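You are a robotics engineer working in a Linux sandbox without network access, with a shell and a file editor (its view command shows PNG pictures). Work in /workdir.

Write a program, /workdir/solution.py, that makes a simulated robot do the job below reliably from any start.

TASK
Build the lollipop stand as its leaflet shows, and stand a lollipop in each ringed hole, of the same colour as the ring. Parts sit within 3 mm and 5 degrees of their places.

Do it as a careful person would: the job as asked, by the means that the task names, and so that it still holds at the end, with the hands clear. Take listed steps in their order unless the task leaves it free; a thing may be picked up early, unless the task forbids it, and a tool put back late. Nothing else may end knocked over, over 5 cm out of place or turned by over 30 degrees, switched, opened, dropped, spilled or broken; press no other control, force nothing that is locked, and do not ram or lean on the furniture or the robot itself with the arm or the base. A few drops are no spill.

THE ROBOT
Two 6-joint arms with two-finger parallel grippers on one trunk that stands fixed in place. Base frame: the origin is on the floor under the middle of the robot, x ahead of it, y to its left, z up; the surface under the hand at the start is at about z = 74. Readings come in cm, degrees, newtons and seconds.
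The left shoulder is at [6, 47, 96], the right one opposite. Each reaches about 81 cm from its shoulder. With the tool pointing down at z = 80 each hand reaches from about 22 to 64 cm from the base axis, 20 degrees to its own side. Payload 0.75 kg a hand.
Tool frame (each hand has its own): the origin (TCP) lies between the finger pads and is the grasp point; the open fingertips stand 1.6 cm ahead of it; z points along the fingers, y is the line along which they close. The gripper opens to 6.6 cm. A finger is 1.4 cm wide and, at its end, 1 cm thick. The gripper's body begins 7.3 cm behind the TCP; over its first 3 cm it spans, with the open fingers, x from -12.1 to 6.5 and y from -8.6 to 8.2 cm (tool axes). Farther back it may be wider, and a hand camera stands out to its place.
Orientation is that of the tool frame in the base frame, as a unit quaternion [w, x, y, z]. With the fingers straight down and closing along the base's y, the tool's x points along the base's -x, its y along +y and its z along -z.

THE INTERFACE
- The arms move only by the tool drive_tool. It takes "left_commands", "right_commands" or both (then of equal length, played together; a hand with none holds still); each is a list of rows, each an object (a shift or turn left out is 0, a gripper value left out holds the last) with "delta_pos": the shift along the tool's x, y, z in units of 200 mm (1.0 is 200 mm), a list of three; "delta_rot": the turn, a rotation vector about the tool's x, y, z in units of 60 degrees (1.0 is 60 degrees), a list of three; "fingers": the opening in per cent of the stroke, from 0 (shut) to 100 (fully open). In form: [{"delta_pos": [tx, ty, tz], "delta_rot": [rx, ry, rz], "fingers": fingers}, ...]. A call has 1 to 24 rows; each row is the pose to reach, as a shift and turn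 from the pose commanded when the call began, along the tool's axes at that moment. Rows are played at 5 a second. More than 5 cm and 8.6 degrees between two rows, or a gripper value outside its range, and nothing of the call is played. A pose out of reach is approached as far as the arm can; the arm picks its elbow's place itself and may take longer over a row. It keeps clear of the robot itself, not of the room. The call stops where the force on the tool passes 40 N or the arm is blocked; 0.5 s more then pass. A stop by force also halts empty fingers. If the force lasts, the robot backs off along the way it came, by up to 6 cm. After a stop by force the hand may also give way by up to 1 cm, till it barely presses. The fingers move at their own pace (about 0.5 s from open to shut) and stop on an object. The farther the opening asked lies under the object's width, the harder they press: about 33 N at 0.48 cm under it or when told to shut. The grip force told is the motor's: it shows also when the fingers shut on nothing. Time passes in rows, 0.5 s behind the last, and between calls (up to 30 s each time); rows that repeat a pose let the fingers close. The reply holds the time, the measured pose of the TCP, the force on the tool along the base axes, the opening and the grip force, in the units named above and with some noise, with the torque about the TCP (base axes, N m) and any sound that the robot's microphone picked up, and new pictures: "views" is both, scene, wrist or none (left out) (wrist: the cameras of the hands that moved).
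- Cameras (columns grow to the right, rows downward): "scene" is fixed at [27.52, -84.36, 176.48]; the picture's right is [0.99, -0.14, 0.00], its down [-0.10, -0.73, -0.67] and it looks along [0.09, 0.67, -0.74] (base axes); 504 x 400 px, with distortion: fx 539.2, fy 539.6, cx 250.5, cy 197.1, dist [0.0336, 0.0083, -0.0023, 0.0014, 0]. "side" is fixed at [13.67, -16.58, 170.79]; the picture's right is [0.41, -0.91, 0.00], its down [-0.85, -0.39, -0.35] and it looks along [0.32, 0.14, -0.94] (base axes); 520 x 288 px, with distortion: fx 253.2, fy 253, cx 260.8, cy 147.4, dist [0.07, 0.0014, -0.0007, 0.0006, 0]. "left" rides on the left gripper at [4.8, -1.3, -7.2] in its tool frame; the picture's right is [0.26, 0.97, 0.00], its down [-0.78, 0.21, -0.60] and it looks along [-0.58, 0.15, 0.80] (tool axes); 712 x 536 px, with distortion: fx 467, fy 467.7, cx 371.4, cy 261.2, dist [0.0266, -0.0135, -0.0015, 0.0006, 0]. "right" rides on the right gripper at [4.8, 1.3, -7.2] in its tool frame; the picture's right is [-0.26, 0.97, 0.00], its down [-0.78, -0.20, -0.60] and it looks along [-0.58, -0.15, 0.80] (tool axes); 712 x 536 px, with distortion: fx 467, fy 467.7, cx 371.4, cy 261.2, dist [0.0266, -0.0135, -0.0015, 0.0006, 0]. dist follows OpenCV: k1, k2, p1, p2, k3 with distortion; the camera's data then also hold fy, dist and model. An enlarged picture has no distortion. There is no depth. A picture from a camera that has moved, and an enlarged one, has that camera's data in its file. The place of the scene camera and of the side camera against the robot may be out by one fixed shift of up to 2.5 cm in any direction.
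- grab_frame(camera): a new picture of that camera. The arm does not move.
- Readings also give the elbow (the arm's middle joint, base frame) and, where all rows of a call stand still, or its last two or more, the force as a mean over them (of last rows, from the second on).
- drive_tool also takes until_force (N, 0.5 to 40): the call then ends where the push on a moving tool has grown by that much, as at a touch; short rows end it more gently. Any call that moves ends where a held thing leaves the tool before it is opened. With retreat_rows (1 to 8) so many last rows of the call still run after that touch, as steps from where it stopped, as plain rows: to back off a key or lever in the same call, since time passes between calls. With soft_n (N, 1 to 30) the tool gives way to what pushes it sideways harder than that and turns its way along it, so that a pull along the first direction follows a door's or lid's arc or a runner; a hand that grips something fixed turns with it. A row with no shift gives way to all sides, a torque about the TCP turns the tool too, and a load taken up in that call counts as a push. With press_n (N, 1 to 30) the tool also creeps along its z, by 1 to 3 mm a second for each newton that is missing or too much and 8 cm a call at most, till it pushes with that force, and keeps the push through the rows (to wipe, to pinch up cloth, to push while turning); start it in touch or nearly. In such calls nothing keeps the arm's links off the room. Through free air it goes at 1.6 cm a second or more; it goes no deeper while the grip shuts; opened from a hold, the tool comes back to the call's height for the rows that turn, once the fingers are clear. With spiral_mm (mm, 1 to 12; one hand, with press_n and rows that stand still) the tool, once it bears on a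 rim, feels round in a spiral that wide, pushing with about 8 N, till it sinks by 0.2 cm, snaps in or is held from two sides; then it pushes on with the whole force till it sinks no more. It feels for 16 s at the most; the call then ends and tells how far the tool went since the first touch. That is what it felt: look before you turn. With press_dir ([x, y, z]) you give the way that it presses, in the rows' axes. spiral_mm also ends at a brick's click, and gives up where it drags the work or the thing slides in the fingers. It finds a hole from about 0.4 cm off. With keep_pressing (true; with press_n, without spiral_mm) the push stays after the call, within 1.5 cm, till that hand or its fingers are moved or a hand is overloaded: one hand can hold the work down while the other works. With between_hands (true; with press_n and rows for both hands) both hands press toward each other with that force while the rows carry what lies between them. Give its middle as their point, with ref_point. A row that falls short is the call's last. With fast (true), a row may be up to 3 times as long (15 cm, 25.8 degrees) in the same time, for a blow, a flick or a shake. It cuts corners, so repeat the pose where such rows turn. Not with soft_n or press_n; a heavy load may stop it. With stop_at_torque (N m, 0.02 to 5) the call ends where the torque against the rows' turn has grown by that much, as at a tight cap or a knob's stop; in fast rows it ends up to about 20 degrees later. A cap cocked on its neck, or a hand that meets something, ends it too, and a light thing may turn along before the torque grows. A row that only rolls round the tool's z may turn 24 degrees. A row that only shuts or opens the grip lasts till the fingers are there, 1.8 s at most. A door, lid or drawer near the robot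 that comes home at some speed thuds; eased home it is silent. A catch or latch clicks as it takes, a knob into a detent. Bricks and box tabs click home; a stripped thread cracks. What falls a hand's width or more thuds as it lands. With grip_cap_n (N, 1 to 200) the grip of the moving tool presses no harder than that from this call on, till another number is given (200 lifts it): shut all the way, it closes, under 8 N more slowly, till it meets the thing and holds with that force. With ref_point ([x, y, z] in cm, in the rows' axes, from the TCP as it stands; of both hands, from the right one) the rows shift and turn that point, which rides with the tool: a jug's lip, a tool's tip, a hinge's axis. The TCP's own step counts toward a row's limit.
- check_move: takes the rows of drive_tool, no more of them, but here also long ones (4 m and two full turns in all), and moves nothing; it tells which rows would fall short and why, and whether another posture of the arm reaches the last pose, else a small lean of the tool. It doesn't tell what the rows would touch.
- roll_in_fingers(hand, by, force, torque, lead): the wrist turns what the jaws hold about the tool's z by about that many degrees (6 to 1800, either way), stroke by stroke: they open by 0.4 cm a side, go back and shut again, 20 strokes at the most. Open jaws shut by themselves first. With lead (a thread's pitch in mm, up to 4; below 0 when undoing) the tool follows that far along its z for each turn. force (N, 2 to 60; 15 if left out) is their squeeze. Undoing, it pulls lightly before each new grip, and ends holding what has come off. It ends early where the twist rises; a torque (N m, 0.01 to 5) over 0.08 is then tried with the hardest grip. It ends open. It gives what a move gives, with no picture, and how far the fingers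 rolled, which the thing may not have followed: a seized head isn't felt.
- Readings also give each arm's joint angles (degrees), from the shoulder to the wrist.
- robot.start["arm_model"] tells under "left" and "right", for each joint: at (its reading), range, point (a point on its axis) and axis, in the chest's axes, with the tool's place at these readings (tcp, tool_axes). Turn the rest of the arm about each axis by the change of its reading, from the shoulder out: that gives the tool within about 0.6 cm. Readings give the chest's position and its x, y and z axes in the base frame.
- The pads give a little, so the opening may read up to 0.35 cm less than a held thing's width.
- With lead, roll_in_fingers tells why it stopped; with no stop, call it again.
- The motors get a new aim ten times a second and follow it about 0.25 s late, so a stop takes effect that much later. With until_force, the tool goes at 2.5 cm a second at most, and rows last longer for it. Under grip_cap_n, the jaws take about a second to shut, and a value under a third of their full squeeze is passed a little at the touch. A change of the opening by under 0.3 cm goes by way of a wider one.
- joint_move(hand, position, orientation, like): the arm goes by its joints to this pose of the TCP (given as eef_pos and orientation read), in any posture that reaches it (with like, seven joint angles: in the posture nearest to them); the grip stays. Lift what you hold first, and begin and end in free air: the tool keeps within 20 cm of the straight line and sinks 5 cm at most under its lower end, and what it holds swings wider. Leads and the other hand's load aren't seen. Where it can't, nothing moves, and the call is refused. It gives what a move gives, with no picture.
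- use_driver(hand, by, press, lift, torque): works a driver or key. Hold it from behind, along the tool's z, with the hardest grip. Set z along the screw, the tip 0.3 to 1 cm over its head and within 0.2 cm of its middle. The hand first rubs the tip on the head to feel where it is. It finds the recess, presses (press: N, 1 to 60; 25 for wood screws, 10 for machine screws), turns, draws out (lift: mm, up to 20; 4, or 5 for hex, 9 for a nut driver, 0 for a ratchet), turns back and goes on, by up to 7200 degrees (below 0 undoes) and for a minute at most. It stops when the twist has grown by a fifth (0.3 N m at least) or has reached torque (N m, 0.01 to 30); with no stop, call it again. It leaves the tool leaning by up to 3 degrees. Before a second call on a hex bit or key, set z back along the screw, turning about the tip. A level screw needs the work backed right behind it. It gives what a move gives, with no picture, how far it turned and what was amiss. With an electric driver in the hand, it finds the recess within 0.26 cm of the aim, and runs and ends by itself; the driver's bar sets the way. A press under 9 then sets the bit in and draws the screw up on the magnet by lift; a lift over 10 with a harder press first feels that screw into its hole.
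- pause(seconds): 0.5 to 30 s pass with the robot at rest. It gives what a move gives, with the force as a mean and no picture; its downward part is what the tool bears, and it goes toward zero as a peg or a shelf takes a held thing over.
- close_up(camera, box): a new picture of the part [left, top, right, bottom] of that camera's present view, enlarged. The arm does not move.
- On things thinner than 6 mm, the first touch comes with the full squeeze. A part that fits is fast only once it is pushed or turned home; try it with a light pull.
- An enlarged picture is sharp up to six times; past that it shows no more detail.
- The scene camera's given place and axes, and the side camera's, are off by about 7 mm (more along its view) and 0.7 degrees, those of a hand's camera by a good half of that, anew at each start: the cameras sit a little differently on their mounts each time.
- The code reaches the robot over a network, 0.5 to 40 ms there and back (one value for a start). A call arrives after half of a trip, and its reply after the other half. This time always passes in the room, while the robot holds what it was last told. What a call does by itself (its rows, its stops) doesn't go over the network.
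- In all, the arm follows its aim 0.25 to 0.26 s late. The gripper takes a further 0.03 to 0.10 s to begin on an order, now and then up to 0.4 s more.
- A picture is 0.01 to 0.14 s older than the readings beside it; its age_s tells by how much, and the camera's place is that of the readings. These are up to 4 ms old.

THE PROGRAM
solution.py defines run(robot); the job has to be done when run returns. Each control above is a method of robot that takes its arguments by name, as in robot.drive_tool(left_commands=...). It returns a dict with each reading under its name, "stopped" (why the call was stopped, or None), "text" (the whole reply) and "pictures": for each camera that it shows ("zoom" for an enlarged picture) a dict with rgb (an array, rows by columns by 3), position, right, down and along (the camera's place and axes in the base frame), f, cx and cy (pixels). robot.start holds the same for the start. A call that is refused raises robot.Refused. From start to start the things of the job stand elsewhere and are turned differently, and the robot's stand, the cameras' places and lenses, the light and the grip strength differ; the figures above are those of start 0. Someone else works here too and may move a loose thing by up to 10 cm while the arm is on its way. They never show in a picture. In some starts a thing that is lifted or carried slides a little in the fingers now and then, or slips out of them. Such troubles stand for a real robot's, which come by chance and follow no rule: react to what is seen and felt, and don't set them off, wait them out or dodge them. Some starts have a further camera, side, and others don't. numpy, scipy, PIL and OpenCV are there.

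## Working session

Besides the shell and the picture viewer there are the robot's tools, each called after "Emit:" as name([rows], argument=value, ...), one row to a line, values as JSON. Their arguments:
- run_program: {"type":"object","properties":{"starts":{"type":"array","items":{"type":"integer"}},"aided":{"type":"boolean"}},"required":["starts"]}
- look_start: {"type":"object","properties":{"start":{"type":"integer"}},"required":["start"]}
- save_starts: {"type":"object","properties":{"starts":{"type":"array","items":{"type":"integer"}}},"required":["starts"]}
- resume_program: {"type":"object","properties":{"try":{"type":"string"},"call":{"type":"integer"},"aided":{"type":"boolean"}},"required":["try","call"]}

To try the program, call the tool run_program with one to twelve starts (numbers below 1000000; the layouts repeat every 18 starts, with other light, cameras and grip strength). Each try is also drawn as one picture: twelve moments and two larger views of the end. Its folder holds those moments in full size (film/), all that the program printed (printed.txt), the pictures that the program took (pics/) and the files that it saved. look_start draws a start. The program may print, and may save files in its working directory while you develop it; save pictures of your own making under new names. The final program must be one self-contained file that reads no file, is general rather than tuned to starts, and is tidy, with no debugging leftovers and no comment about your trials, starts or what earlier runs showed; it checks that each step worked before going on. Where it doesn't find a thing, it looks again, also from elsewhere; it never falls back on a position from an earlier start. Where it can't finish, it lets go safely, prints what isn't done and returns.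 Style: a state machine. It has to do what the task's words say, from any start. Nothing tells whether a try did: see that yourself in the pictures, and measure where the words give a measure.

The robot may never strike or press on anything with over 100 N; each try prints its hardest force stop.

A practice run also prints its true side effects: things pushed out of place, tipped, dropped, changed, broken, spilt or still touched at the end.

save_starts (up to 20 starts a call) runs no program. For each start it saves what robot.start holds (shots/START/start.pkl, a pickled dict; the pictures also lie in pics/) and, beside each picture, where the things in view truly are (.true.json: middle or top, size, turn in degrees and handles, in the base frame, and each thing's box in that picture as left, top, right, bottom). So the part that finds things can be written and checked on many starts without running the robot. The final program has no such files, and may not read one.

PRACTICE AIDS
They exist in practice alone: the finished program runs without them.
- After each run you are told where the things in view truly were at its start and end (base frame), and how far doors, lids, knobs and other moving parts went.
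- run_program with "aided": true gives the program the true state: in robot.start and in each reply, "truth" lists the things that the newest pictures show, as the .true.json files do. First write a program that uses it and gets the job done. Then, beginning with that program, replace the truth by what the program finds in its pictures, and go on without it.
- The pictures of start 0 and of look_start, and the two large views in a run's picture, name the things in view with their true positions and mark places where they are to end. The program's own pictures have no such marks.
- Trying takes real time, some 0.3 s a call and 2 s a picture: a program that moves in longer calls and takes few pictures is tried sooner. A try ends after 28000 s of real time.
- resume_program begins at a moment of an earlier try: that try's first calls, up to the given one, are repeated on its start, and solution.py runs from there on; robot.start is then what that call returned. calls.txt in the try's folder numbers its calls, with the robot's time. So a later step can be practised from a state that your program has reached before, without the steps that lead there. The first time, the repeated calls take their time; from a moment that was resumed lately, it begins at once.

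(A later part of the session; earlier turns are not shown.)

```bash
cd /workdir && grep -n "orange" runs/058_start143/log.txt | head -80; cat dev/near.py | head -60
```

```text
6:    shelf [32.5 -9.4 75.8]; sign [ 54.7 -29.3  76.3]; post [ 45.6 -32.6  79.5]; post [ 45.7 -25.6  79.5]; pink [58.5 -4.1 75.4]; blue [40.6 25.2 75.4]; purple [70.  21.  75.4]; orange [55.3 11.8 75.4]; green [ 55.7 -14.8  75.3]; yellow [31.3 25.8 75.4]; red [42.5 28.2 75.4]; brown [38.1  9.2 81.8]
38:[70 179s] approach ('orange lollipop', 'left', 6.5, array([57.89, 13.28]), 'nudge[ 0.  -3.5  0. ]')
39:     fit6 orange lollipop turn [-0.1  0.   0.1] move [-0.05 -0.02  0.05] head 33/38 stick 38/40 tip 0/6
40:     fit7 orange lollipop turn [ 0.1  1.1 -0. ] move [ 0.01  0.09 -0.04] head 30/40 stick 36/40 tip 5/6
55:     fit12 base turn [-0.1  0.1  0.1] move [0.05 0.03 0.1 ] green 36/36 orange 36/36 red 25/25 rim 84/99 yellow 36/36
56:     fit13 base turn [-0.1  0.1 -0.1] move [-0.1   0.02  0.01] green 36/36 orange 36/36 red 36/36 rim 118/128 yellow 36/36
64:     fit15 base turn [-0.2  0.1 -0.2] move [-0.09 -0.03  0.08] green 36/36 orange 0/36 red 36/36 rim 104/128 yellow 36/36
69:     fit17 base turn [-0.2  0.1  0.1] move [0.01 0.   0.08] green 36/36 orange 36/36 red 36/36 rim 117/120 yellow 36/36
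84:     fit24 base turn [-0. -0.  0.] move [ 0.02 -0.05  0.07] green 36/36 orange 36/36 red 36/36 rim 61/79 yellow 36/36
85:     fit25 base turn [-0.1 -0.1 -0. ] move [-0.02  0.1  -0.01] green 36/36 orange 36/36 red 36/36 rim 104/109 yellow 36/36
92:     fit27 base turn [-0.  -0.1  0. ] move [ 0.    0.1  -0.01] green 36/36 orange 36/36 red 36/36 rim 102/110 yellow 36/36
97:     fit29 base turn [-0.  -0.   0.1] move [-0.02  0.01 -0.  ] green 36/36 orange 36/36 red 36/36 rim 104/104 yellow 36/36
98:     fit30 base turn [ 0.  -0.  -0.1] move [ 0.07 -0.06  0.02] green 36/36 orange 8/9 red 20/20 rim 63/63 yellow 36/36
115:     fit39 base turn [-0.  -0.1 -0. ] move [ 0.08 -0.06  0.04] green 36/36 orange 14/14 red 36/36 rim 78/84 yellow 36/36
116:     fit40 base turn [0.  0.  0.1] move [ 0.05  0.09 -0.02] green 36/36 orange 36/36 red 36/36 rim 88/119 yellow 36/36
125:     fit43 base turn [ 0.  -0.   0.2] move [0.07 0.1  0.01] green 36/36 orange 36/36 red 36/36 rim 88/120 yellow 36/36
130:     fit45 base turn [-0.1  0.  -0.1] move [-0.05 -0.05  0.03] green 36/36 orange 36/36 red 36/36 rim 83/83 yellow 36/36
246:[235 553s] approach ('orange lollipop', 'left', 7.1, array([35.06, -7.13]), 'h0')
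247:     fit86 orange lollipop turn [0. 0. 0.] move [0. 0. 0.] head 0/48
248:     fit87 orange lollipop turn [0. 0. 0.] move [0. 0. 0.] head 0/48
249:     fit88 orange lollipop turn [0. 0. 0.] move [0. 0. 0.] head 0/48
250:Setback: the orange lollipop is not where it was.
258:    orange [44.9 11.9 91.2]; green [ 32.9 -32.   75.3]; yellow [31.4 25.9 75.3]; red [44.6 27.5 75.4]; brown [38.1  9.2 81.7]
260:[259 611s] approach ('orange lollipop', 'right', 0.7, 'seat', 'h0')
261:     fit89 orange lollipop turn [0. 0. 0.] move [0. 0. 0.] head 0/48
262:     fit90 orange lollipop turn [-0. -0. -0.] move [-0.04  0.03  0.  ] head 2/48
263:     fit91 orange lollipop turn [0. 0. 0.] move [0. 0. 0.] head 0/48
264:Setback: the orange lollipop is not where it was.
272:    orange [56.3  9.8 75.3]; green [ 32.9 -32.   75.3]; yellow [31.3 25.8 75.3]; red [44.6 27.5 75.4]; brown [37.8  8.7 81. ]
284:     fit96 base turn [ 0.  -0.   0.1] move [0.05 0.01 0.05] green 33/36 orange 6/7 rim 34/45 yellow 3/4
294:     fit98 base turn [ 0.  -0.  -0.1] move [-0.02 -0.01  0.03] green 32/32 orange 6/6 red 27/27 rim 47/63 yellow 23/24
318:     fit106 base turn [ 0.   0.  -0.1] move [-0.01 -0.02  0.  ] green 12/12 orange 18/18 red 1/3 rim 30/44 yellow 32/32
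352:     fit116 base turn [-0.   0.   0.1] move [0.01 0.01 0.02] orange 20/20 red 32/32 rim 30/37 yellow 10/10
356:[347 816s] approach ('orange lollipop', 'left', 6.5, array([58.47, 11.96]), 'nudge[-0.   3.5  0. ]')
357:     fit118 orange lollipop turn [ 0.3  0.  -0.1] move [ 0.11 -0.08 -0.02] head 26/40 stick 39/40 tip 1/6
358:     fit119 orange lollipop turn [0.3 0.4 0. ] move [ 0.09 -0.05 -0.1 ] head 32/42 stick 39/40 tip 4/6
363:[353 834s] approach ('orange lollipop', 'left', 8.0, array([30.01,  2.81]), 'h0')
364:     fit120 orange lollipop turn [0. 0. 0.] move [0. 0. 0.] head 0/48
365:     fit121 orange lollipop turn [ 0. -0.  0.] move [0. 0. 0.] head 0/48
366:     fit122 orange lollipop turn [-0. -0.  0.] move [ 0. -0.  0.] head 0/48
367:Setback: the orange lollipop is not where it was.
378:    orange [40.  41.5 82. ]; brown [38.1  9.2 81.8]
380:[377 887s] approach ('orange lollipop', 'left', 8.0, array([ 32.53, -17.16]), 'h0')
381:     fit123 orange lollipop turn [-0.   0.  -0.1] move [-0.15 -0.4  -0.02] head 10/48
382:     fit124 orange lollipop turn [ 0.   0.  -0.1] move [-0.02 -0.1   0.02] head 17/48
383:     fit125 orange lollipop turn [ 0. -0.  0.] move [0.57 0.67 0.02] head 14/48
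384:Setback: the orange lollipop is not where it was.
395:    orange [58.1  8.7 75.4]; brown [38.1  9.2 81.9]
397:[401 949s] approach ('orange lollipop', 'left', 9.6, array([32.55, -7.13]), 'h0')
398:     fit126 orange lollipop turn [0.8 0.  0. ] move [ 0.08 -0.07 -0.04] head 37/48 stick 38/38 tip 6/6
399:     fit127 orange lollipop turn [-0.3  0.4 -0. ] move [0.02 0.01 0.01] head 38/48 stick 30/33 tip 0/1
407:[412 977s] approach ('orange lollipop', 'right', 0.6, 'seat', 'h0')
408:     fit128 orange lollipop turn [0.3 0.  0. ] move [-0.14  0.06  0.06] head 40/48 stick 38/38 tip 0/6
409:     fit129 orange lollipop turn [-0.2  1.1  0. ] move [-0.01 -0.02  0.01] head 39/48 stick 38/38 tip 6/6
413:     fit130 orange lollipop turn [ 0. -0.  0.] move [-0.    0.01 -0.04] head 22/30
416:     fit131 orange lollipop turn [ 0.   0.8 -0. ] move [ 0.01 -0.01  0.01] head 18/32 stick 26/26 tip 6/6
417:     fit132 base turn [-0.  -0.   0.2] move [-0.   -0.03  0.03] orange 32/36 rim 17/47
424:     fit133 orange lollipop turn [0. 0. 0.] move [0. 0. 0.] 
427:     fit134 base turn [ 0.  -0.  -0.1] move [0.03 0.01 0.04] green 15/15 orange 32/32 red 13/13 rim 32/38
428:     fit135 orange lollipop turn [ 1.5  3.3 -0. ] move [-0.42  0.1  -0.51] head 39/48 stick 15/26
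429:     home? orange lollipop [-0.05  0.   -0.5 ] 3.6237618238618863
432:     fit136 base turn [ 0.  -0.  -0.1] move [0.   0.03 0.  ] green 65/65 orange 64/64 red 65/65 rim 152/209 yellow 64/64
433:     fit137 base turn [-0.   0.   0.1] move [ 0.04 -0.12  0.  ] green 64/64 orange 63/63 red 64/64 rim 157/186 yellow 64/64
440:     fit141 orange lollipop turn [-0.1 -4.3  0. ] move [-0.59  0.12 -0.32] head 144/192 stick 59/96
441:     home? orange lollipop [-0.13  0.11 -0.31] 4.317477838185667
460:     fit149 base turn [-0.  0.  0.] move [-0.13  0.1  -0.  ] green 65/65 orange 65/65 red 66/66 rim 202/210 yellow 64/64
461:     fit150 base turn [-0.   0.  -0.1] move [ 0.18 -0.12  0.  ] green 64/64 orange 64/64 red 64/64 rim 178/186 yellow 64/64
468:     fit154 orange lollipop turn [ 0.  -4.9  0. ] move [-0.65  0.13 -0.34] head 142/192 stick 54/92
469:     home? orange lollipop [-0.14  0.13 -0.32] 4.87865375536416
"""near.py COLS WIDTH RUN:x,y,z[:c0,c1] ... : the nearest late views that show a point, cropped"""
from devlib import *
ims=[]
for a in sys.argv[3:]:
    r,p,*c=a.split(':'); p=np.array(eval(p),float); D=run_views(r)
    D=[d for d in D if eval(c[0])[0]<=d['call']<=eval(c[0])[1]] if c else D[-16:]
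    V=showing([open_view(d) for d in D],p,3)
    V=sorted(V,key=lambda v:np.abs(v.project(p)-v.centre).max())[:1]
    for v in V:
        u=v.project(p); h=int(467*16/norm(v.at[:3,3]-p)); im=cv2.getRectSubPix(bgr(v),(2*h,int(1.52*h)),tuple(map(float,u)))
        im=cv2.resize(im,(520,395),interpolation=cv2.INTER_CUBIC); cv2.putText(im,f"{r[4:]} c{v.call}",(4,22),0,0.7,(0,255,255),2); ims.append(im)
mont(ims,'/workdir/v/m.png',int(sys.argv[1]),int(sys.argv[2]))
```

```bash
cd /workdir && cat src/k_job.py
```

```text
# ---------------------------------------------------------------- the job

MOST_EFFORT, MOST_LOOKS, MOST_TRIES, MOST_LEAN = 60, 3, 4, 2.6
SLIDING = (0, 0, 1), (0.3, 0.3, 0)  # how far the stand may have turned and slid on the table
SURVEY = ((-13, 5), (-13, 18), (-12, 32), (1, 34), (12, 34), (22, 30), (11, 18), (12, 5))


def spread_out(postures, costs, count, taken):
    """Picks postures that are at ease and differ as much as they can, in a short order."""
    scale = np.array([25, 15, 20, 50, 25, 90])
    chosen = []
    for _ in range(count):
        distance = np.min([norm((postures - q) / scale) for q in [taken, *chosen]], 0)
        chosen.append(postures[np.argmax(distance - costs)])
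    ordered = [taken]
    while chosen:
        ordered.append(chosen.pop(np.argmin([np.abs(q - ordered[-1]).max() for q in chosen])))
    return ordered[1:]


class Job:
    """The state machine: each state is a method that returns the next one, or raises a Setback.

    at first     find_base -> calibrate_arms -> find_parts (-> survey -> find_parts) -> choose
    into a seat  choose -> approach -> grasp -> carry -> line_up -> insert -> release -> check -> choose
    on the way   carry -> lay_down -> release -> choose;  carry -> hand_over -> carry;  approach -> nudge -> choose
    at the end   choose -> inspect (-> approach -> straighten -> choose)
    set back     recover -> regain -> carry, while the part is still held;  else recover -> survey
    """

    def __init__(self, robot):
        self.arms = [Arm(robot, 'right'), Arm(robot, 'left')]
        self.arms[1].other, self.arms[0].other = self.arms
        self.bench = Bench(self.arms)
        self.base = self.bench.base
        self.chance = np.random.default_rng(0)
        self.is_calibrated = False
        self.views, self.looks, self.leans = [], 0, []
        self.move, self.aim, self.before, self.postures, self.tries = None, None, None, [], 0

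    def work(self, state):
        """Runs the states. It gives up after too many moves and setbacks without a further seat filled."""
        effort, most_filled = 0, 0
        while state and effort < MOST_EFFORT:
            try:
                state = state()
            except (Setback, ValueError) as setback:
                print(f'Setback: {setback}.')
                state = self.recover
            effort += (state == self.choose) + 3 * (state == self.recover)
            if state == self.choose and self.bench.filled() > most_filled:
                effort, most_filled = 0, self.bench.filled()
        self.finish()

    # -- getting about and looking

    def obstacles(self, arm):
        """What the arm must keep clear of. Until the table is mapped, it counts as covered with tall things."""
        solids = [arm.other.solid()]
        if self.base.pose is None:
            return solids + [ROBOT_BODY, table_top(16), block(WORLD, (50, 120), (-100, 100), (0, TABLE + 30))]
        if self.bench.table is None:
            solids += [block(self.base.pose, (14, 60), (-100, 100), (-3, 26)), table_top(14.5)]
        return solids + self.bench.solids()

    def park(self, arm):
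        goal = arm.chain.joints(pose(tool_axes(0, 30, 0), (38, arm.side * 50, TABLE + 32)))
        goal[3:] = 0, 60, np.clip(arm.read[5], -120, 120)
        if np.abs(goal - arm.read)[:3].max() > 8:
            arm.travel(goal, self.obstacles(arm))

    def sight_postures(self, arm, target, distances, leans, rolls=(0, 180), steepest=50):
        poses = np.concatenate([arm.viewpoints(target, d, leans, rolls) for d in distances])
        slant = angle_between((poses @ arm.camera)[:, :3, 3] - target, UP)
        q, strain, room = arm.rate(poses, self.obstacles(arm) + [table_top(14.5)])
        good = (room > 2) & (slant < steepest)
        return q[good], strain[good], slant[good]

    def look_at(self, arm, target, slant=0, points=None):
        """A view of a target from about this far off the vertical, showing as many of the points as it can."""
        q, strain, slants = self.sight_postures(arm, target, (34, 40, 46), np.arange(-15, 76, 10))
        if not len(q):
            return None
        costs = strain + np.abs(slants - slant) / 25 + np.abs(q - arm.read).max(1) / 120
        if points is not None:
            costs += 5 * (1 - arm.share_shown(arm.chain.tool(q), points, self.bench.things()))
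        arm.travel(q[np.argmin(costs)], self.obstacles(arm), FULL_GAP, look=True)
        return arm.view()

    def look_around(self, arm):
        """Looks at each part of the table on the arm's side; each further round goes to other viewpoints."""
        for x, y in SURVEY:
            target = apply(self.base.pose, (x, arm.side * y, -Base.size[2]))
            around = target + [(0, 0, 0), (5, 0, 0), (-5, 0, 0), (0, 5, 0), (0, -5, 0)]
            if np.min(sum(view.shows(around, 45) for view in self.views)) < 3 + 2 * self.looks:
                aside = self.chance.uniform(-4, 4, 3) * [1, 1, 0] * bool(self.looks)
                self.views += filter(None, [self.look_at(arm, target + aside, 15 * self.looks)])

    def look_at_stand(self, arm):
        """Two views of the stand, which bring its place up to date. If the base's rings are covered, its rim tells."""
        bench, base = self.bench, self.base
        boards = [board for board in (base, bench.shelf) if not bench.is_loose(board)]
        points = np.vstack([board.landmarks() for board in boards])
        targets = apply(base.pose, [(-2, -3, 7), (-2, 3, 7)])
        views = [view for target, slant in zip(targets, (45, 25)) if (view := self.look_at(arm, target, slant, points))]
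        known, covariance = base.pose, doubt(0.01, 0.01) + doubt(*SLIDING)

        def fit_near(guess):
            bench.move_stand(base, guess)
            return fit_outline(bench.bare_outline(base, base.pose), views, base.pose, covariance, (20, 12, 8, 4, 3))

        finds = (fit.pose for view in views if (fit := find_board(base, view, known[2, 3])))
        fit = next(filter(base.is_seen, map(fit_near, itertools.chain([known], finds))), None) or fit_near(known)
        if fit.matched('rim') <= 20 or fit.share('rim') <= 0.4:
            raise Setback('the base is not where it was')
        bench.move_stand(base, fit.pose)
        return views

    def close_views(self):
        """Views of the part to be taken, from near its grip and with the tool turned as for the grip."""
        arm, part = self.move.arm, self.move.part
        shifts = np.stack(grid((0, -3, 3, 6), (0, -2.5, 2.5, -5, 5), (-APPROACH, -8, -11)), -1)
        poses = part.pose @ inv(self.move.held) @ pose(p=shifts)
        q, strain, room = arm.rate(poses, self.obstacles(arm), FULL_GAP)
        strays, sizes = pose(p=np.stack(grid((-0.8, 0.8), (-0.8, 0.8), [0]), -1)), np.zeros(len(poses))
        for i in np.flatnonzero(room > 1):
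            eye = (inv(part.pose) @ poses[i] @ arm.camera)[:3, 3]
            points = np.vstack([edge.points for edge in part.outline(eye)])
            shown = arm.pictures(poses[i] @ strays, apply(part.pose, points))
            flat = np.float32(points @ turn_onto(UP, unit(eye)))[shown.any(0), :2]
            sizes[i] = shown.mean() * math.sqrt(cv2.contourArea(cv2.convexHull(flat))) if len(flat) else 0
        if not sizes.any():
            arm.travel(arm.joints(poses[0]), self.obstacles(arm), self.move.hold.opening, look=True)
            yield arm.view()
            return
        merits = np.where(sizes > 0, sizes / sizes.max() - 0.02 * norm(shifts) - 0.1 * np.minimum(strain, 5), -np.inf)
        for _ in range(MOST_LOOKS):
            best = np.argmax(merits)
            arm.travel(q[best], self.obstacles(arm), FULL_GAP, look=True)
            yield arm.view()
            merits -= 0.5 * (norm(shifts - shifts[best]) < 4)

    # -- states: getting to know the table

    def find_base(self):
        def views():
            yield from (arm.view() for arm in self.arms)
            for x, y in ((45, 0), (45, -20), (45, 20), (32, 0), (58, 0)):
                arm = self.arms[y > 0]
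                self.park(arm.other)
                yield self.look_at(arm, np.array([x, y, TABLE]), self.chance.uniform(0, 30))
        for view in filter(None, views()):
            fit = find_board(self.base, view, TABLE + Base.size[2])
            if fit:
                self.base.pose = levelled(fit.pose)
                return self.calibrate_arms
        raise Setback('the base is not to be seen')

    def calibrate_arms(self):
        """Each camera views the base from many postures, which tells how far its arm's readings are out."""
        self.views, sightings = [], []
        for arm in self.arms:
            self.park(arm.other)
            middle = apply(self.base.pose, (-1.5, 0, 0))
            q, strain, _ = self.sight_postures(arm, middle, (24, 30), np.arange(-10, 71, 10), range(-135, 181, 45), 40)
            for goal in spread_out(q, 0.7 * strain, 8, arm.read) if len(q) else ():
                arm.travel(goal, self.obstacles(arm), look=True)
                view = arm.view()
                self.views.append(view)
                fit = find_board(self.base, view, self.base.pose[2, 3])
                if fit:
                    sightings.append((view, Fit(view.local(fit.pose), fit.information, fit.counts)))
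            if sum(view.arm == arm.name for view, _ in sightings) < 4:
                raise Setback(f'the {arm.name} camera has too few views of the base')
            self.base.pose, misfits = calibrate(self.arms, sightings, self.base.pose)
            dev_print(arm.name, misfits, arm.errors, self.base.pose[:3, 3], heading(self.base.pose[:3, 0]))
            if np.median(misfits) > 3:
                raise Setback(f'the views of the {arm.name} camera disagree')
            for view in self.views:
                viewer = self.arms[view.arm == 'left']
                view.at = viewer.chain.tool(view.joints) @ viewer.camera
            self.look_around(arm)
        self.is_calibrated = True
        return self.find_parts

    def survey(self):
        for arm in self.arms:
            self.park(arm.other)
            if not self.views:
                self.views = self.look_at_stand(arm)
                self.bench.check_seats(self.views)
            self.look_around(arm)
        return self.find_parts

    def find_parts(self):
        self.bench.find_parts(self.views)
        self.looks += 1
        if self.bench.missing() and self.looks < MOST_LOOKS:
            return self.survey
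        self.views, self.looks = [], 0
        return self.choose

    # -- states: moving one part

    def choose(self):
        self.move, self.postures, self.tries = None, [], 0
        if self.bench.filled() == len(self.bench.seats):
            return self.inspect
        move = self.bench.next_move()
        if not move < NO_MOVE:
            raise Setback('no part that is next in turn can be reached')
        self.move = move
        return self.approach

    def approach(self):
        """Takes a close look at the part and brings the open fingers before it."""
        move = self.move
        arm, part, hinge = move.arm, move.part, pose(p=move.part.pose[:3, 3])
        self.park(arm.other)
        covariance = doubt((0.7, 0.7, 8), (0.4, 0.4, 0.1), inv(part.pose) @ hinge)
        fits = (part.refit([view], part.pose, covariance, hinge) for view in self.close_views())
        fit = next(filter(part.is_located, fits), None)
        if fit:
            part.pose, tool = fit.pose, fit.pose @ inv(move.held)
            if not np.isfinite(arm.access(tool[None], self.bench.solids(), move.hold.opening, -0.15)[0]):
                return self.choose
            arm.travel(arm.joints(tool @ shift(z=-APPROACH)), self.obstacles(arm), move.hold.opening, look=True)
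            self.before = arm.view()
            last = fit_outline(part.outline, [self.before], part.pose, doubt(1, 0.15), (12, 8, 5, 4))
            if last.matched() > 0.4 * fit.share() * last.seen() - 6:
                return getattr(self, move.action)
        if self.bench.is_loose(part):
            part.pose = None
        raise Setback(f'the {part.name} is not where it was')

    def close_in(self):
        arm, tool = self.move.arm, self.move.part.pose @ inv(self.move.held)
        for _ in range(3):
            if not arm.arrive(tool, -2.5 * tool[:3, 2]) or norm(arm.tool[:3, 3] - tool[:3, 3]) < 0.2:
                break
        dev_print('     miss', arm.tool[:3, 3] - tool[:3, 3], 'F', DEV['last'][arm.name + '_wrist_force'])
        return tool

    def nudge(self):
        """Pushes a part away from what it lies against. Only a lollipop's new place can be foreseen."""
        arm, part, sweep, dip = self.move.arm, self.move.part, self.move.sweep, self.move.hold.dip
        tool = self.close_in()
        if dip:
            arm.glide(shift(z=-dip) @ tool)
            dev_print('     dip', arm.tool[:3, 3] - tool[:3, 3], 'F', DEV['last'][arm.name + '_wrist_force'])
        arm.glide(shift(z=max(arm.tool[2, 3] - tool[2, 3], 0) - dip) @ tool @ pose(p=sweep))
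        dev_print('     swept', inv(tool)[:3] @ arm.tool[:, 3], 'F', DEV['last'][arm.name + '_wrist_force'])
        arm.slide(shift(z=LIFT) @ arm.tool)
        if not isinstance(part, Lollipop):
            return self.survey
        part.pose = part.rolled(tool[:3, :3] @ (sweep - 0.5 * unit(sweep)))
        part.sink(self.bench.things(part))
        return self.choose

    def straighten(self):
        """Pushes the sign from its lean until its tab lies along one side of the slot, where friction holds it."""
        move = self.move
        arm, tool = move.arm, move.part.pose @ inv(move.held)
        arm.slide(tool)
        for share in (0.2, 1):
            arm.arrive(tool @ pose(p=share * move.sweep), -0.7 * tool[:3, :3] @ move.sweep)
            dev_print('     miss', (inv(tool @ pose(p=share * move.sweep)) @ arm.tool)[:3, 3], move.sweep)
        move.part.pose = move.goal
        arm.slide(tool)
        arm.slide(tool @ shift(z=-APPROACH))
        return self.choose

    def grasp(self):
        move = self.move
        arm, part = move.arm, move.part
        part.pose = start = part.eased()
        tool = self.close_in()
        if move.hold.dip:
            arm.glide(tool @ shift(z=move.hold.dip))
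        arm.set_gap(0)
        dev_print('     gap', arm.gap)
        if not move.hold.is_filled(arm.gap):
            raise Setback(f'the fingers missed the {part.name}')
        part.pose = None
        self.carry_as(part.settled(move.held, move.hold))
        arm.slide(shift(z=LIFT) @ arm.tool, look=bool(move.seat))
        self.check_grip()
        if move.seat:
            view, is_from_holder = arm.view(), isinstance(part, (Post, Sign)) and abs(start[2, 2]) > 0.9
            if is_from_holder and has_holder_risen(self.before, view, start[:3, 3]):
                arm.load = NO_LOAD
                arm.slide(tool)
                raise Setback(f'the {part.name} is jammed in its holder')
            self.measure_held(view, (2, 4, 2), (0.3, 0.1, 0.3))
        return self.carry

    def check_grip(self):
        if not self.move.hold.is_filled(self.move.arm.gap):
            raise Setback(f'the {self.move.part.name} has slipped out of the fingers')

    def carry_as(self, held):
        spheres = self.move.part.spheres()
        self.move.held = self.aim = held
        self.move.arm.load = np.column_stack([apply(held, spheres[:, :3]), spheres[:, 3]])

    def fit_held(self, views, turn, slide):
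        """Finds the held part in the tool frame; it may have turned and slid between the fingers by about so much."""
        arm, part, held = self.move.arm, self.move.part, self.move.held
        views = [view.in_frame(arm.tool) for view in views]
        self.check_grip()
        fit = part.refit(views, held, doubt(turn, slide, inv(held) @ shift(z=PAD)), pose(rx(-90), PAD * UP))
        if fit.matched() < 0.25 * fit.seen() - 3:
            raise Setback(f'the {part.name} is not in the hand as it was')
        return fit

    def measure_held(self, view, turn, slide):
        fit = self.fit_held([view], turn, slide)
        self.carry_as(fit.pose)
        return fit

    def over_goal(self, height):
        """The tool's pose with the held part this high over its goal; the hand must have room there."""
        move = self.move
        tool = shift(z=height) @ move.goal @ inv(self.aim)
        room = clearance(*move.arm.spheres(move.arm.joints(tool), load=NO_LOAD), self.bench.solids())
        if room < -0.5 and move.part.resting is not None:
            raise Setback(f'the {move.part.name} has turned in the fingers')
        return tool

    def carry(self):
        move = self.move
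        arm, tool = move.arm, self.over_goal(2.5 + move.part.depth * bool(move.seat))
        if move.seat and isinstance(move.part, Lollipop):
            tool = shift(z=-1) @ tool @ shift(z=-2)
        arm.travel(arm.joints(tool), self.obstacles(arm))
        self.check_grip()
        return self.line_up if move.seat else self.hand_over if move.onward else self.lay_down

    def hand_over(self):
        """The other hand takes the part from the one that holds it up."""
        offer, onward = self.move, self.move.onward
        giver, taker = offer.arm, onward.arm
        self.measure_held(giver.view(), (2, 8, 2), (0.5, 0.1, 0.5))
        tool = giver.tool @ offer.held @ inv(onward.held)
        taker.travel(taker.joints(tool @ shift(z=-APPROACH)), self.obstacles(taker), onward.hold.opening)
        taker.arrive(tool, -2.5 * tool[:3, 2], learn=0)
        taker.set_gap(0)
        if not onward.hold.is_filled(taker.gap):
            taker.set_gap(onward.hold.opening)
            taker.slide(tool @ shift(z=-APPROACH))
            raise Setback(f'the {taker.name} hand missed the {offer.part.name}')
        self.move, giver.load = onward, NO_LOAD
        self.carry_as(onward.held)
        giver.set_gap(offer.hold.release)
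        giver.slide(giver.tool @ shift(z=-APPROACH))
        self.park(giver)
        self.measure_held(taker.view(), (2, 8, 2), (0.6, 0.1, 0.6))
        return self.carry

    def lay_down(self):
        move = self.move
        move.arm.arrive(self.over_goal(0.1), 2 * UP)
        self.check_grip()
        self.bench.within_reach.add(move.part)
        return self.release

    def line_up(self):
        """Measures where the part and its seat are, and holds it over the seat."""
        move = self.move
        self.tries += 1
        if self.tries > MOST_TRIES:
            raise Setback(f'the {move.part.name} does not go into its seat')
        if isinstance(move.part, Lollipop):
            self.sight_tip()
        else:
            move.arm.arrive(self.over_goal(move.part.depth + 1.0), 1.5 * UP, look=True)
            self.measure_held(move.arm.view(), (1, 4, 1), (0.3, 0.05, 0.3))
            self.postures = self.postures or self.lookouts()
            self.aim = self.fit_held(self.watch(2), 2, 0.3).pose
        for _ in range(5):
            move.arm.arrive(self.over_goal(move.part.depth + 0.6), 1.5 * UP)
            dev_note(self, 'hover')
            if norm(self.offsets()[:, :2]).max() < 0.12:
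                break
        return self.insert

    def sight_tip(self):
        """Measures a lollipop and its hole by the hand's own camera, with the tip showing against the ring."""
        move = self.move
        arm, part = move.arm, move.part

        def from_hole(tool):
            eye, mouth = (tool @ arm.camera)[:3, 3], move.seat.entries()[0]
            ray = apply(tool @ move.held, -part.length * UP) - eye
            return eye + ray * (mouth[2] - eye[2]) / ray[2] - mouth

        for _ in range(4):
            tool = self.over_goal(part.depth + 1.5)
            beside = 0.9 * unit(tool[:3, 1] * [1, 1, 0]) * np.sign(arm.camera[1, 3])
            arm.arrive(pose(p=beside - from_hole(tool)) @ tool, 1.5 * UP, look=True)
            view = arm.view()
            fit = self.measure_held(view, (2, 4, 2), (0.3, 0.05, 0.3))
            self.anchor(view, True)
            dev_print('     tip at', from_hole(arm.tool), 'beside', beside, 'pitch %.1f' % pitch(-move.held[:3, 2]), move.held[:3, 3])
            is_tip_seen = part.is_located(fit) and fit.matched('tip') >= 3 and fit.share('tip') > 0.6
            if is_tip_seen and norm(from_hole(arm.tool) - beside) < 0.3:
                return
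        raise Setback(f'the tip of the {part.name} is not to be seen')

    def lookouts(self):
        """Two postures from which the free hand's camera sees the seat and the held part from different sides."""
        move = self.move
        arm, watcher, board = move.arm, move.arm.other, move.seat.board
        mouths = move.seat.entries()
        target = mouths.mean(0) + UP
        poses = np.concatenate([watcher.viewpoints(target, d, np.arange(-30, 91, 10), range(-135, 181, 45))
                                for d in (21, 27, 34)])
        eyes = (poses @ watcher.camera)[:, :3, 3]
        slant = angle_between(eyes - target, UP)
        poses, eyes, slant = (values[(slant > 25) & (slant < 72)] for values in (poses, eyes, slant))
        tool = move.goal @ inv(move.held)
        sweep = [arm.solid(arm.joints(T)) for T in (tool, tool @ shift(z=-APPROACH))]
        q, strain, room = watcher.rate(poses, self.obstacles(watcher) + sweep)
        good = room > 3
        q, poses, eyes, costs = q[good], poses[good], eyes[good], strain[good] + ((slant[good] - 52) / 25) ** 2
        if not len(q):
            raise Setback(f'the {watcher.name} camera has no view of the seat')
        blockers = [Cloud(*arm.spheres(arm.read, load=NO_LOAD)), *self.bench.things(board)]
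        outline = apply(arm.tool, arm.load[:, :3])
        outline = outline[norm(outline - arm.tool[:3, 3]) > 2.5]
        held = move.part.solids(arm.tool @ move.held)
        sights = (mouths + 0.5 * UP, blockers, 3), (board.landmarks(), blockers + held, 5), (outline, blockers, 3)
        for points, solids, weight in sights:
            costs += weight * (1 - watcher.share_shown(poses, points, solids))
        costs += (norm(eyes - target) / 30) ** 2
        apart = angle_between((eyes - target)[:, None], eyes - target)
        pairs = costs[:, None] + costs + (np.maximum(45 - apart, 0) / 15) ** 2 + cdist(q, q, 'chebyshev') / 200
        return list(q[list(np.unravel_index(np.argmin(pairs), pairs.shape))])

    def watch(self, count):
        """Takes views from so many of the lookouts, the nearest first, and yields each at once."""
        watcher = self.move.arm.other
        for i, q in enumerate(sorted(self.postures, key=lambda q: np.abs(q - watcher.read).max())[:count]):
            if np.abs(q - watcher.read).max() > 4:
                watcher.travel(q, self.obstacles(watcher), FULL_GAP, look=True)
            yield self.anchor(watcher.view(), i == 0)

    def anchor(self, view, may_have_slid):
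        """Sets a view right by the seat's board, after bringing the stand's place up to date if it may have slid."""
        board = self.move.seat.board
        covariance = doubt(0.15, 0.08) + may_have_slid * doubt(*SLIDING)
        outline = self.bench.bare_outline(board, board.pose)
        fit = fit_outline(outline, [view], board.pose, covariance, (24, 14, 8, 4, 3), 1.2)
        if fit.matched(*board.rings) < 18:
            raise Setback(f'the {board.name} is not where it was')
        if may_have_slid:
            self.move.goal = self.bench.move_stand(board, fit.pose) @ self.move.goal
        view.at = board.pose @ inv(fit.pose) @ view.at
        return view

    def offsets(self):
        return self.move.seat.offsets(self.move.arm.tool @ self.aim, self.move.goal)

    def insert(self):
        """Lowers the part into its seat, with a light push and a wiggle where it catches."""
        move = self.move
        arm, part, tool, mouth = move.arm, move.part, self.over_goal(0), move.seat.entries().mean(0)
        arm.arrive(shift(z=part.depth - 0.4) @ tool, 1.5 * UP, learn=0)
        dev_note(self, 'entry')
        arm.bear(shift(z=part.depth / 3 + part.drop) @ tool, np.zeros((2, 3)), mouth)
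        dev_note(self, 'half')
        for down, sideways in part.pushes:
            wiggle = rz(np.arange(0, 720 * bool(sideways), 60))[:, :, 0] * sideways
            arm.bear(shift(z=part.drop) @ tool, np.vstack([wiggle, np.zeros((2, 3))]) - down * UP, mouth)
            dev_note(self, f'push {down}')
            if self.offsets()[:, 2].max() < 0.1 + 2 * part.drop or norm(arm.force) > 20:
                break
        arm.bear(arm.tool, np.zeros((2, 3)), mouth)
        if self.offsets()[:, 2].max() < 0.8 and self.is_seen_in():
            return self.release
        arm.slide(shift(z=part.depth + 1.5 - self.offsets()[:, 2].min()) @ arm.tool)
        return self.line_up

    def is_seen_in(self):
        """Whether the free hand's camera, if it watches, shows the held part down in its seat."""
        move, views = self.move, list(self.watch(1))
        fit = self.bench.sight(move.seat, move.part, move.arm.tool @ self.aim, views)
        return not views or self.bench.is_home(move.seat, move.part, fit, 0.8)

    def release(self):
        move = self.move
        arm = move.arm
        move.part.pose, arm.load = move.goal, NO_LOAD
        arm.set_gap(move.hold.release)
        tool = arm.tool
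        arm.glide(tool @ shift(z=-2))
        arm.slide(tool @ shift(z=-APPROACH), look=bool(move.seat))
        return self.check if move.seat else self.choose

    def check(self):
        move = self.move
        move.seat.part, views = move.part, [move.arm.view()]
        views += self.watch(1)
        with contextlib.suppress(Setback):
            self.anchor(views[0], False)
        fit = self.bench.sight(move.seat, move.part, move.part.pose, views)
        if not self.bench.is_home(move.seat, move.part, fit):
            raise Setback(f'the {move.part.name} is not in its seat')
        return self.choose

    # -- states: putting things right, and ending

    def recover(self):
        """Gets the hands clear after a setback. A part that is still held is carried on; else all is found anew."""
        move = self.move
        if not self.is_calibrated:
            return self.find_base
        if move and len(move.arm.load) and move.hold.is_filled(move.arm.gap):
            self.back_off(move.arm, shift(z=3) @ move.arm.tool)
            return self.regain
        if move:
            self.move, move.arm.load = None, NO_LOAD
            self.bench.failures.append(move)
            move.arm.set_gap(move.hold.opening)
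            self.back_off(move.arm, move.arm.tool @ shift(z=-3))
        self.views = []
        return self.survey

    def back_off(self, arm, tool):
        if np.isfinite(arm.strain(arm.chain.joints(tool))) and tool[2, 3] < TABLE + 30:
            arm.slide(tool)

    def regain(self):
        """Finds the stand and the held part anew. After too many tries the part is laid down, to be taken afresh."""
        move, bench = self.move, self.bench
        self.tries += 1
        if self.tries <= MOST_TRIES:
            self.look_at_stand(move.arm.other)
            self.measure_held(move.arm.view(), (2, 8, 2), (0.6, 0.05, 0.6))
        self.park(move.arm.other)
        take, onward = Take(move.arm, move.part, move.hold, move.held[None], np.zeros(1)), NO_MOVE
        is_usable = self.tries <= MOST_TRIES and np.isfinite(move.part.grip_cost(take.helds)[0])
        if move.seat and (is_usable or move.part.resting is None):
            onward, self.tries = bench.setting(take, move.seat, bench.solids()), self.tries % MOST_TRIES
        if not onward < NO_MOVE and move.part.resting is not None:
            bench.failures.append(move)
            onward = bench.laying(take, *bench.spots(move.part))
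        if not onward < NO_MOVE:
            onward = bench.letting_go(move)
        if not onward < NO_MOVE:
            raise Setback(f'there is no place for the {move.part.name}')
        self.move, self.aim, self.postures = onward, onward.held, []
        return self.carry

    def inspect(self):
        self.views = []
        for arm in self.arms:
            self.park(arm.other)
            self.views += self.look_at_stand(arm)
        self.bench.check_seats(self.views)
        if self.bench.filled() < len(self.bench.seats):
            return self.survey
        self.leans.append(self.bench.lean(self.views))
        dev_print('     lean', self.leans)
        if abs(self.leans[-1]) < min(MOST_LEAN, 1.9 + 0.15 * len(self.leans)) or len(self.leans) > 2 * MOST_TRIES:
            return None
        move = self.bench.straightening(self.leans[-1] + 0.3 * np.sum(np.sign(self.leans)))
        self.move = move if move < NO_MOVE else None
        return self.move and self.approach

    def finish(self):
        """Lets go of what is still held, takes the hands clear and tells what is not done."""
        for arm in self.arms:
            with contextlib.suppress(Setback):
                if len(arm.load):
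                    move = self.bench.letting_go(self.move)
                    if move < NO_MOVE:
                        arm.travel(arm.joints(move.goal @ inv(move.held)), self.obstacles(arm))
                    arm.load = NO_LOAD
                if self.move and self.move.arm is arm:
                    arm.set_gap(min(arm.gap + 1.1, FULL_GAP))
                    self.back_off(arm, arm.tool @ shift(z=-APPROACH))
                self.park(arm)
        empty = [seat.name for seat in self.bench.seats if seat.part is None]
        print('Not in place: ' + ', '.join(empty) + '.' if empty else 'The stand is built and filled.')
        if self.leans and abs(self.leans[-1]) >= MOST_LEAN:
            print(f'The sign still leans by {abs(self.leans[-1]):.0f} degrees.')


def run(robot):
    job = Job(robot)
    job.work(job.find_base)
```

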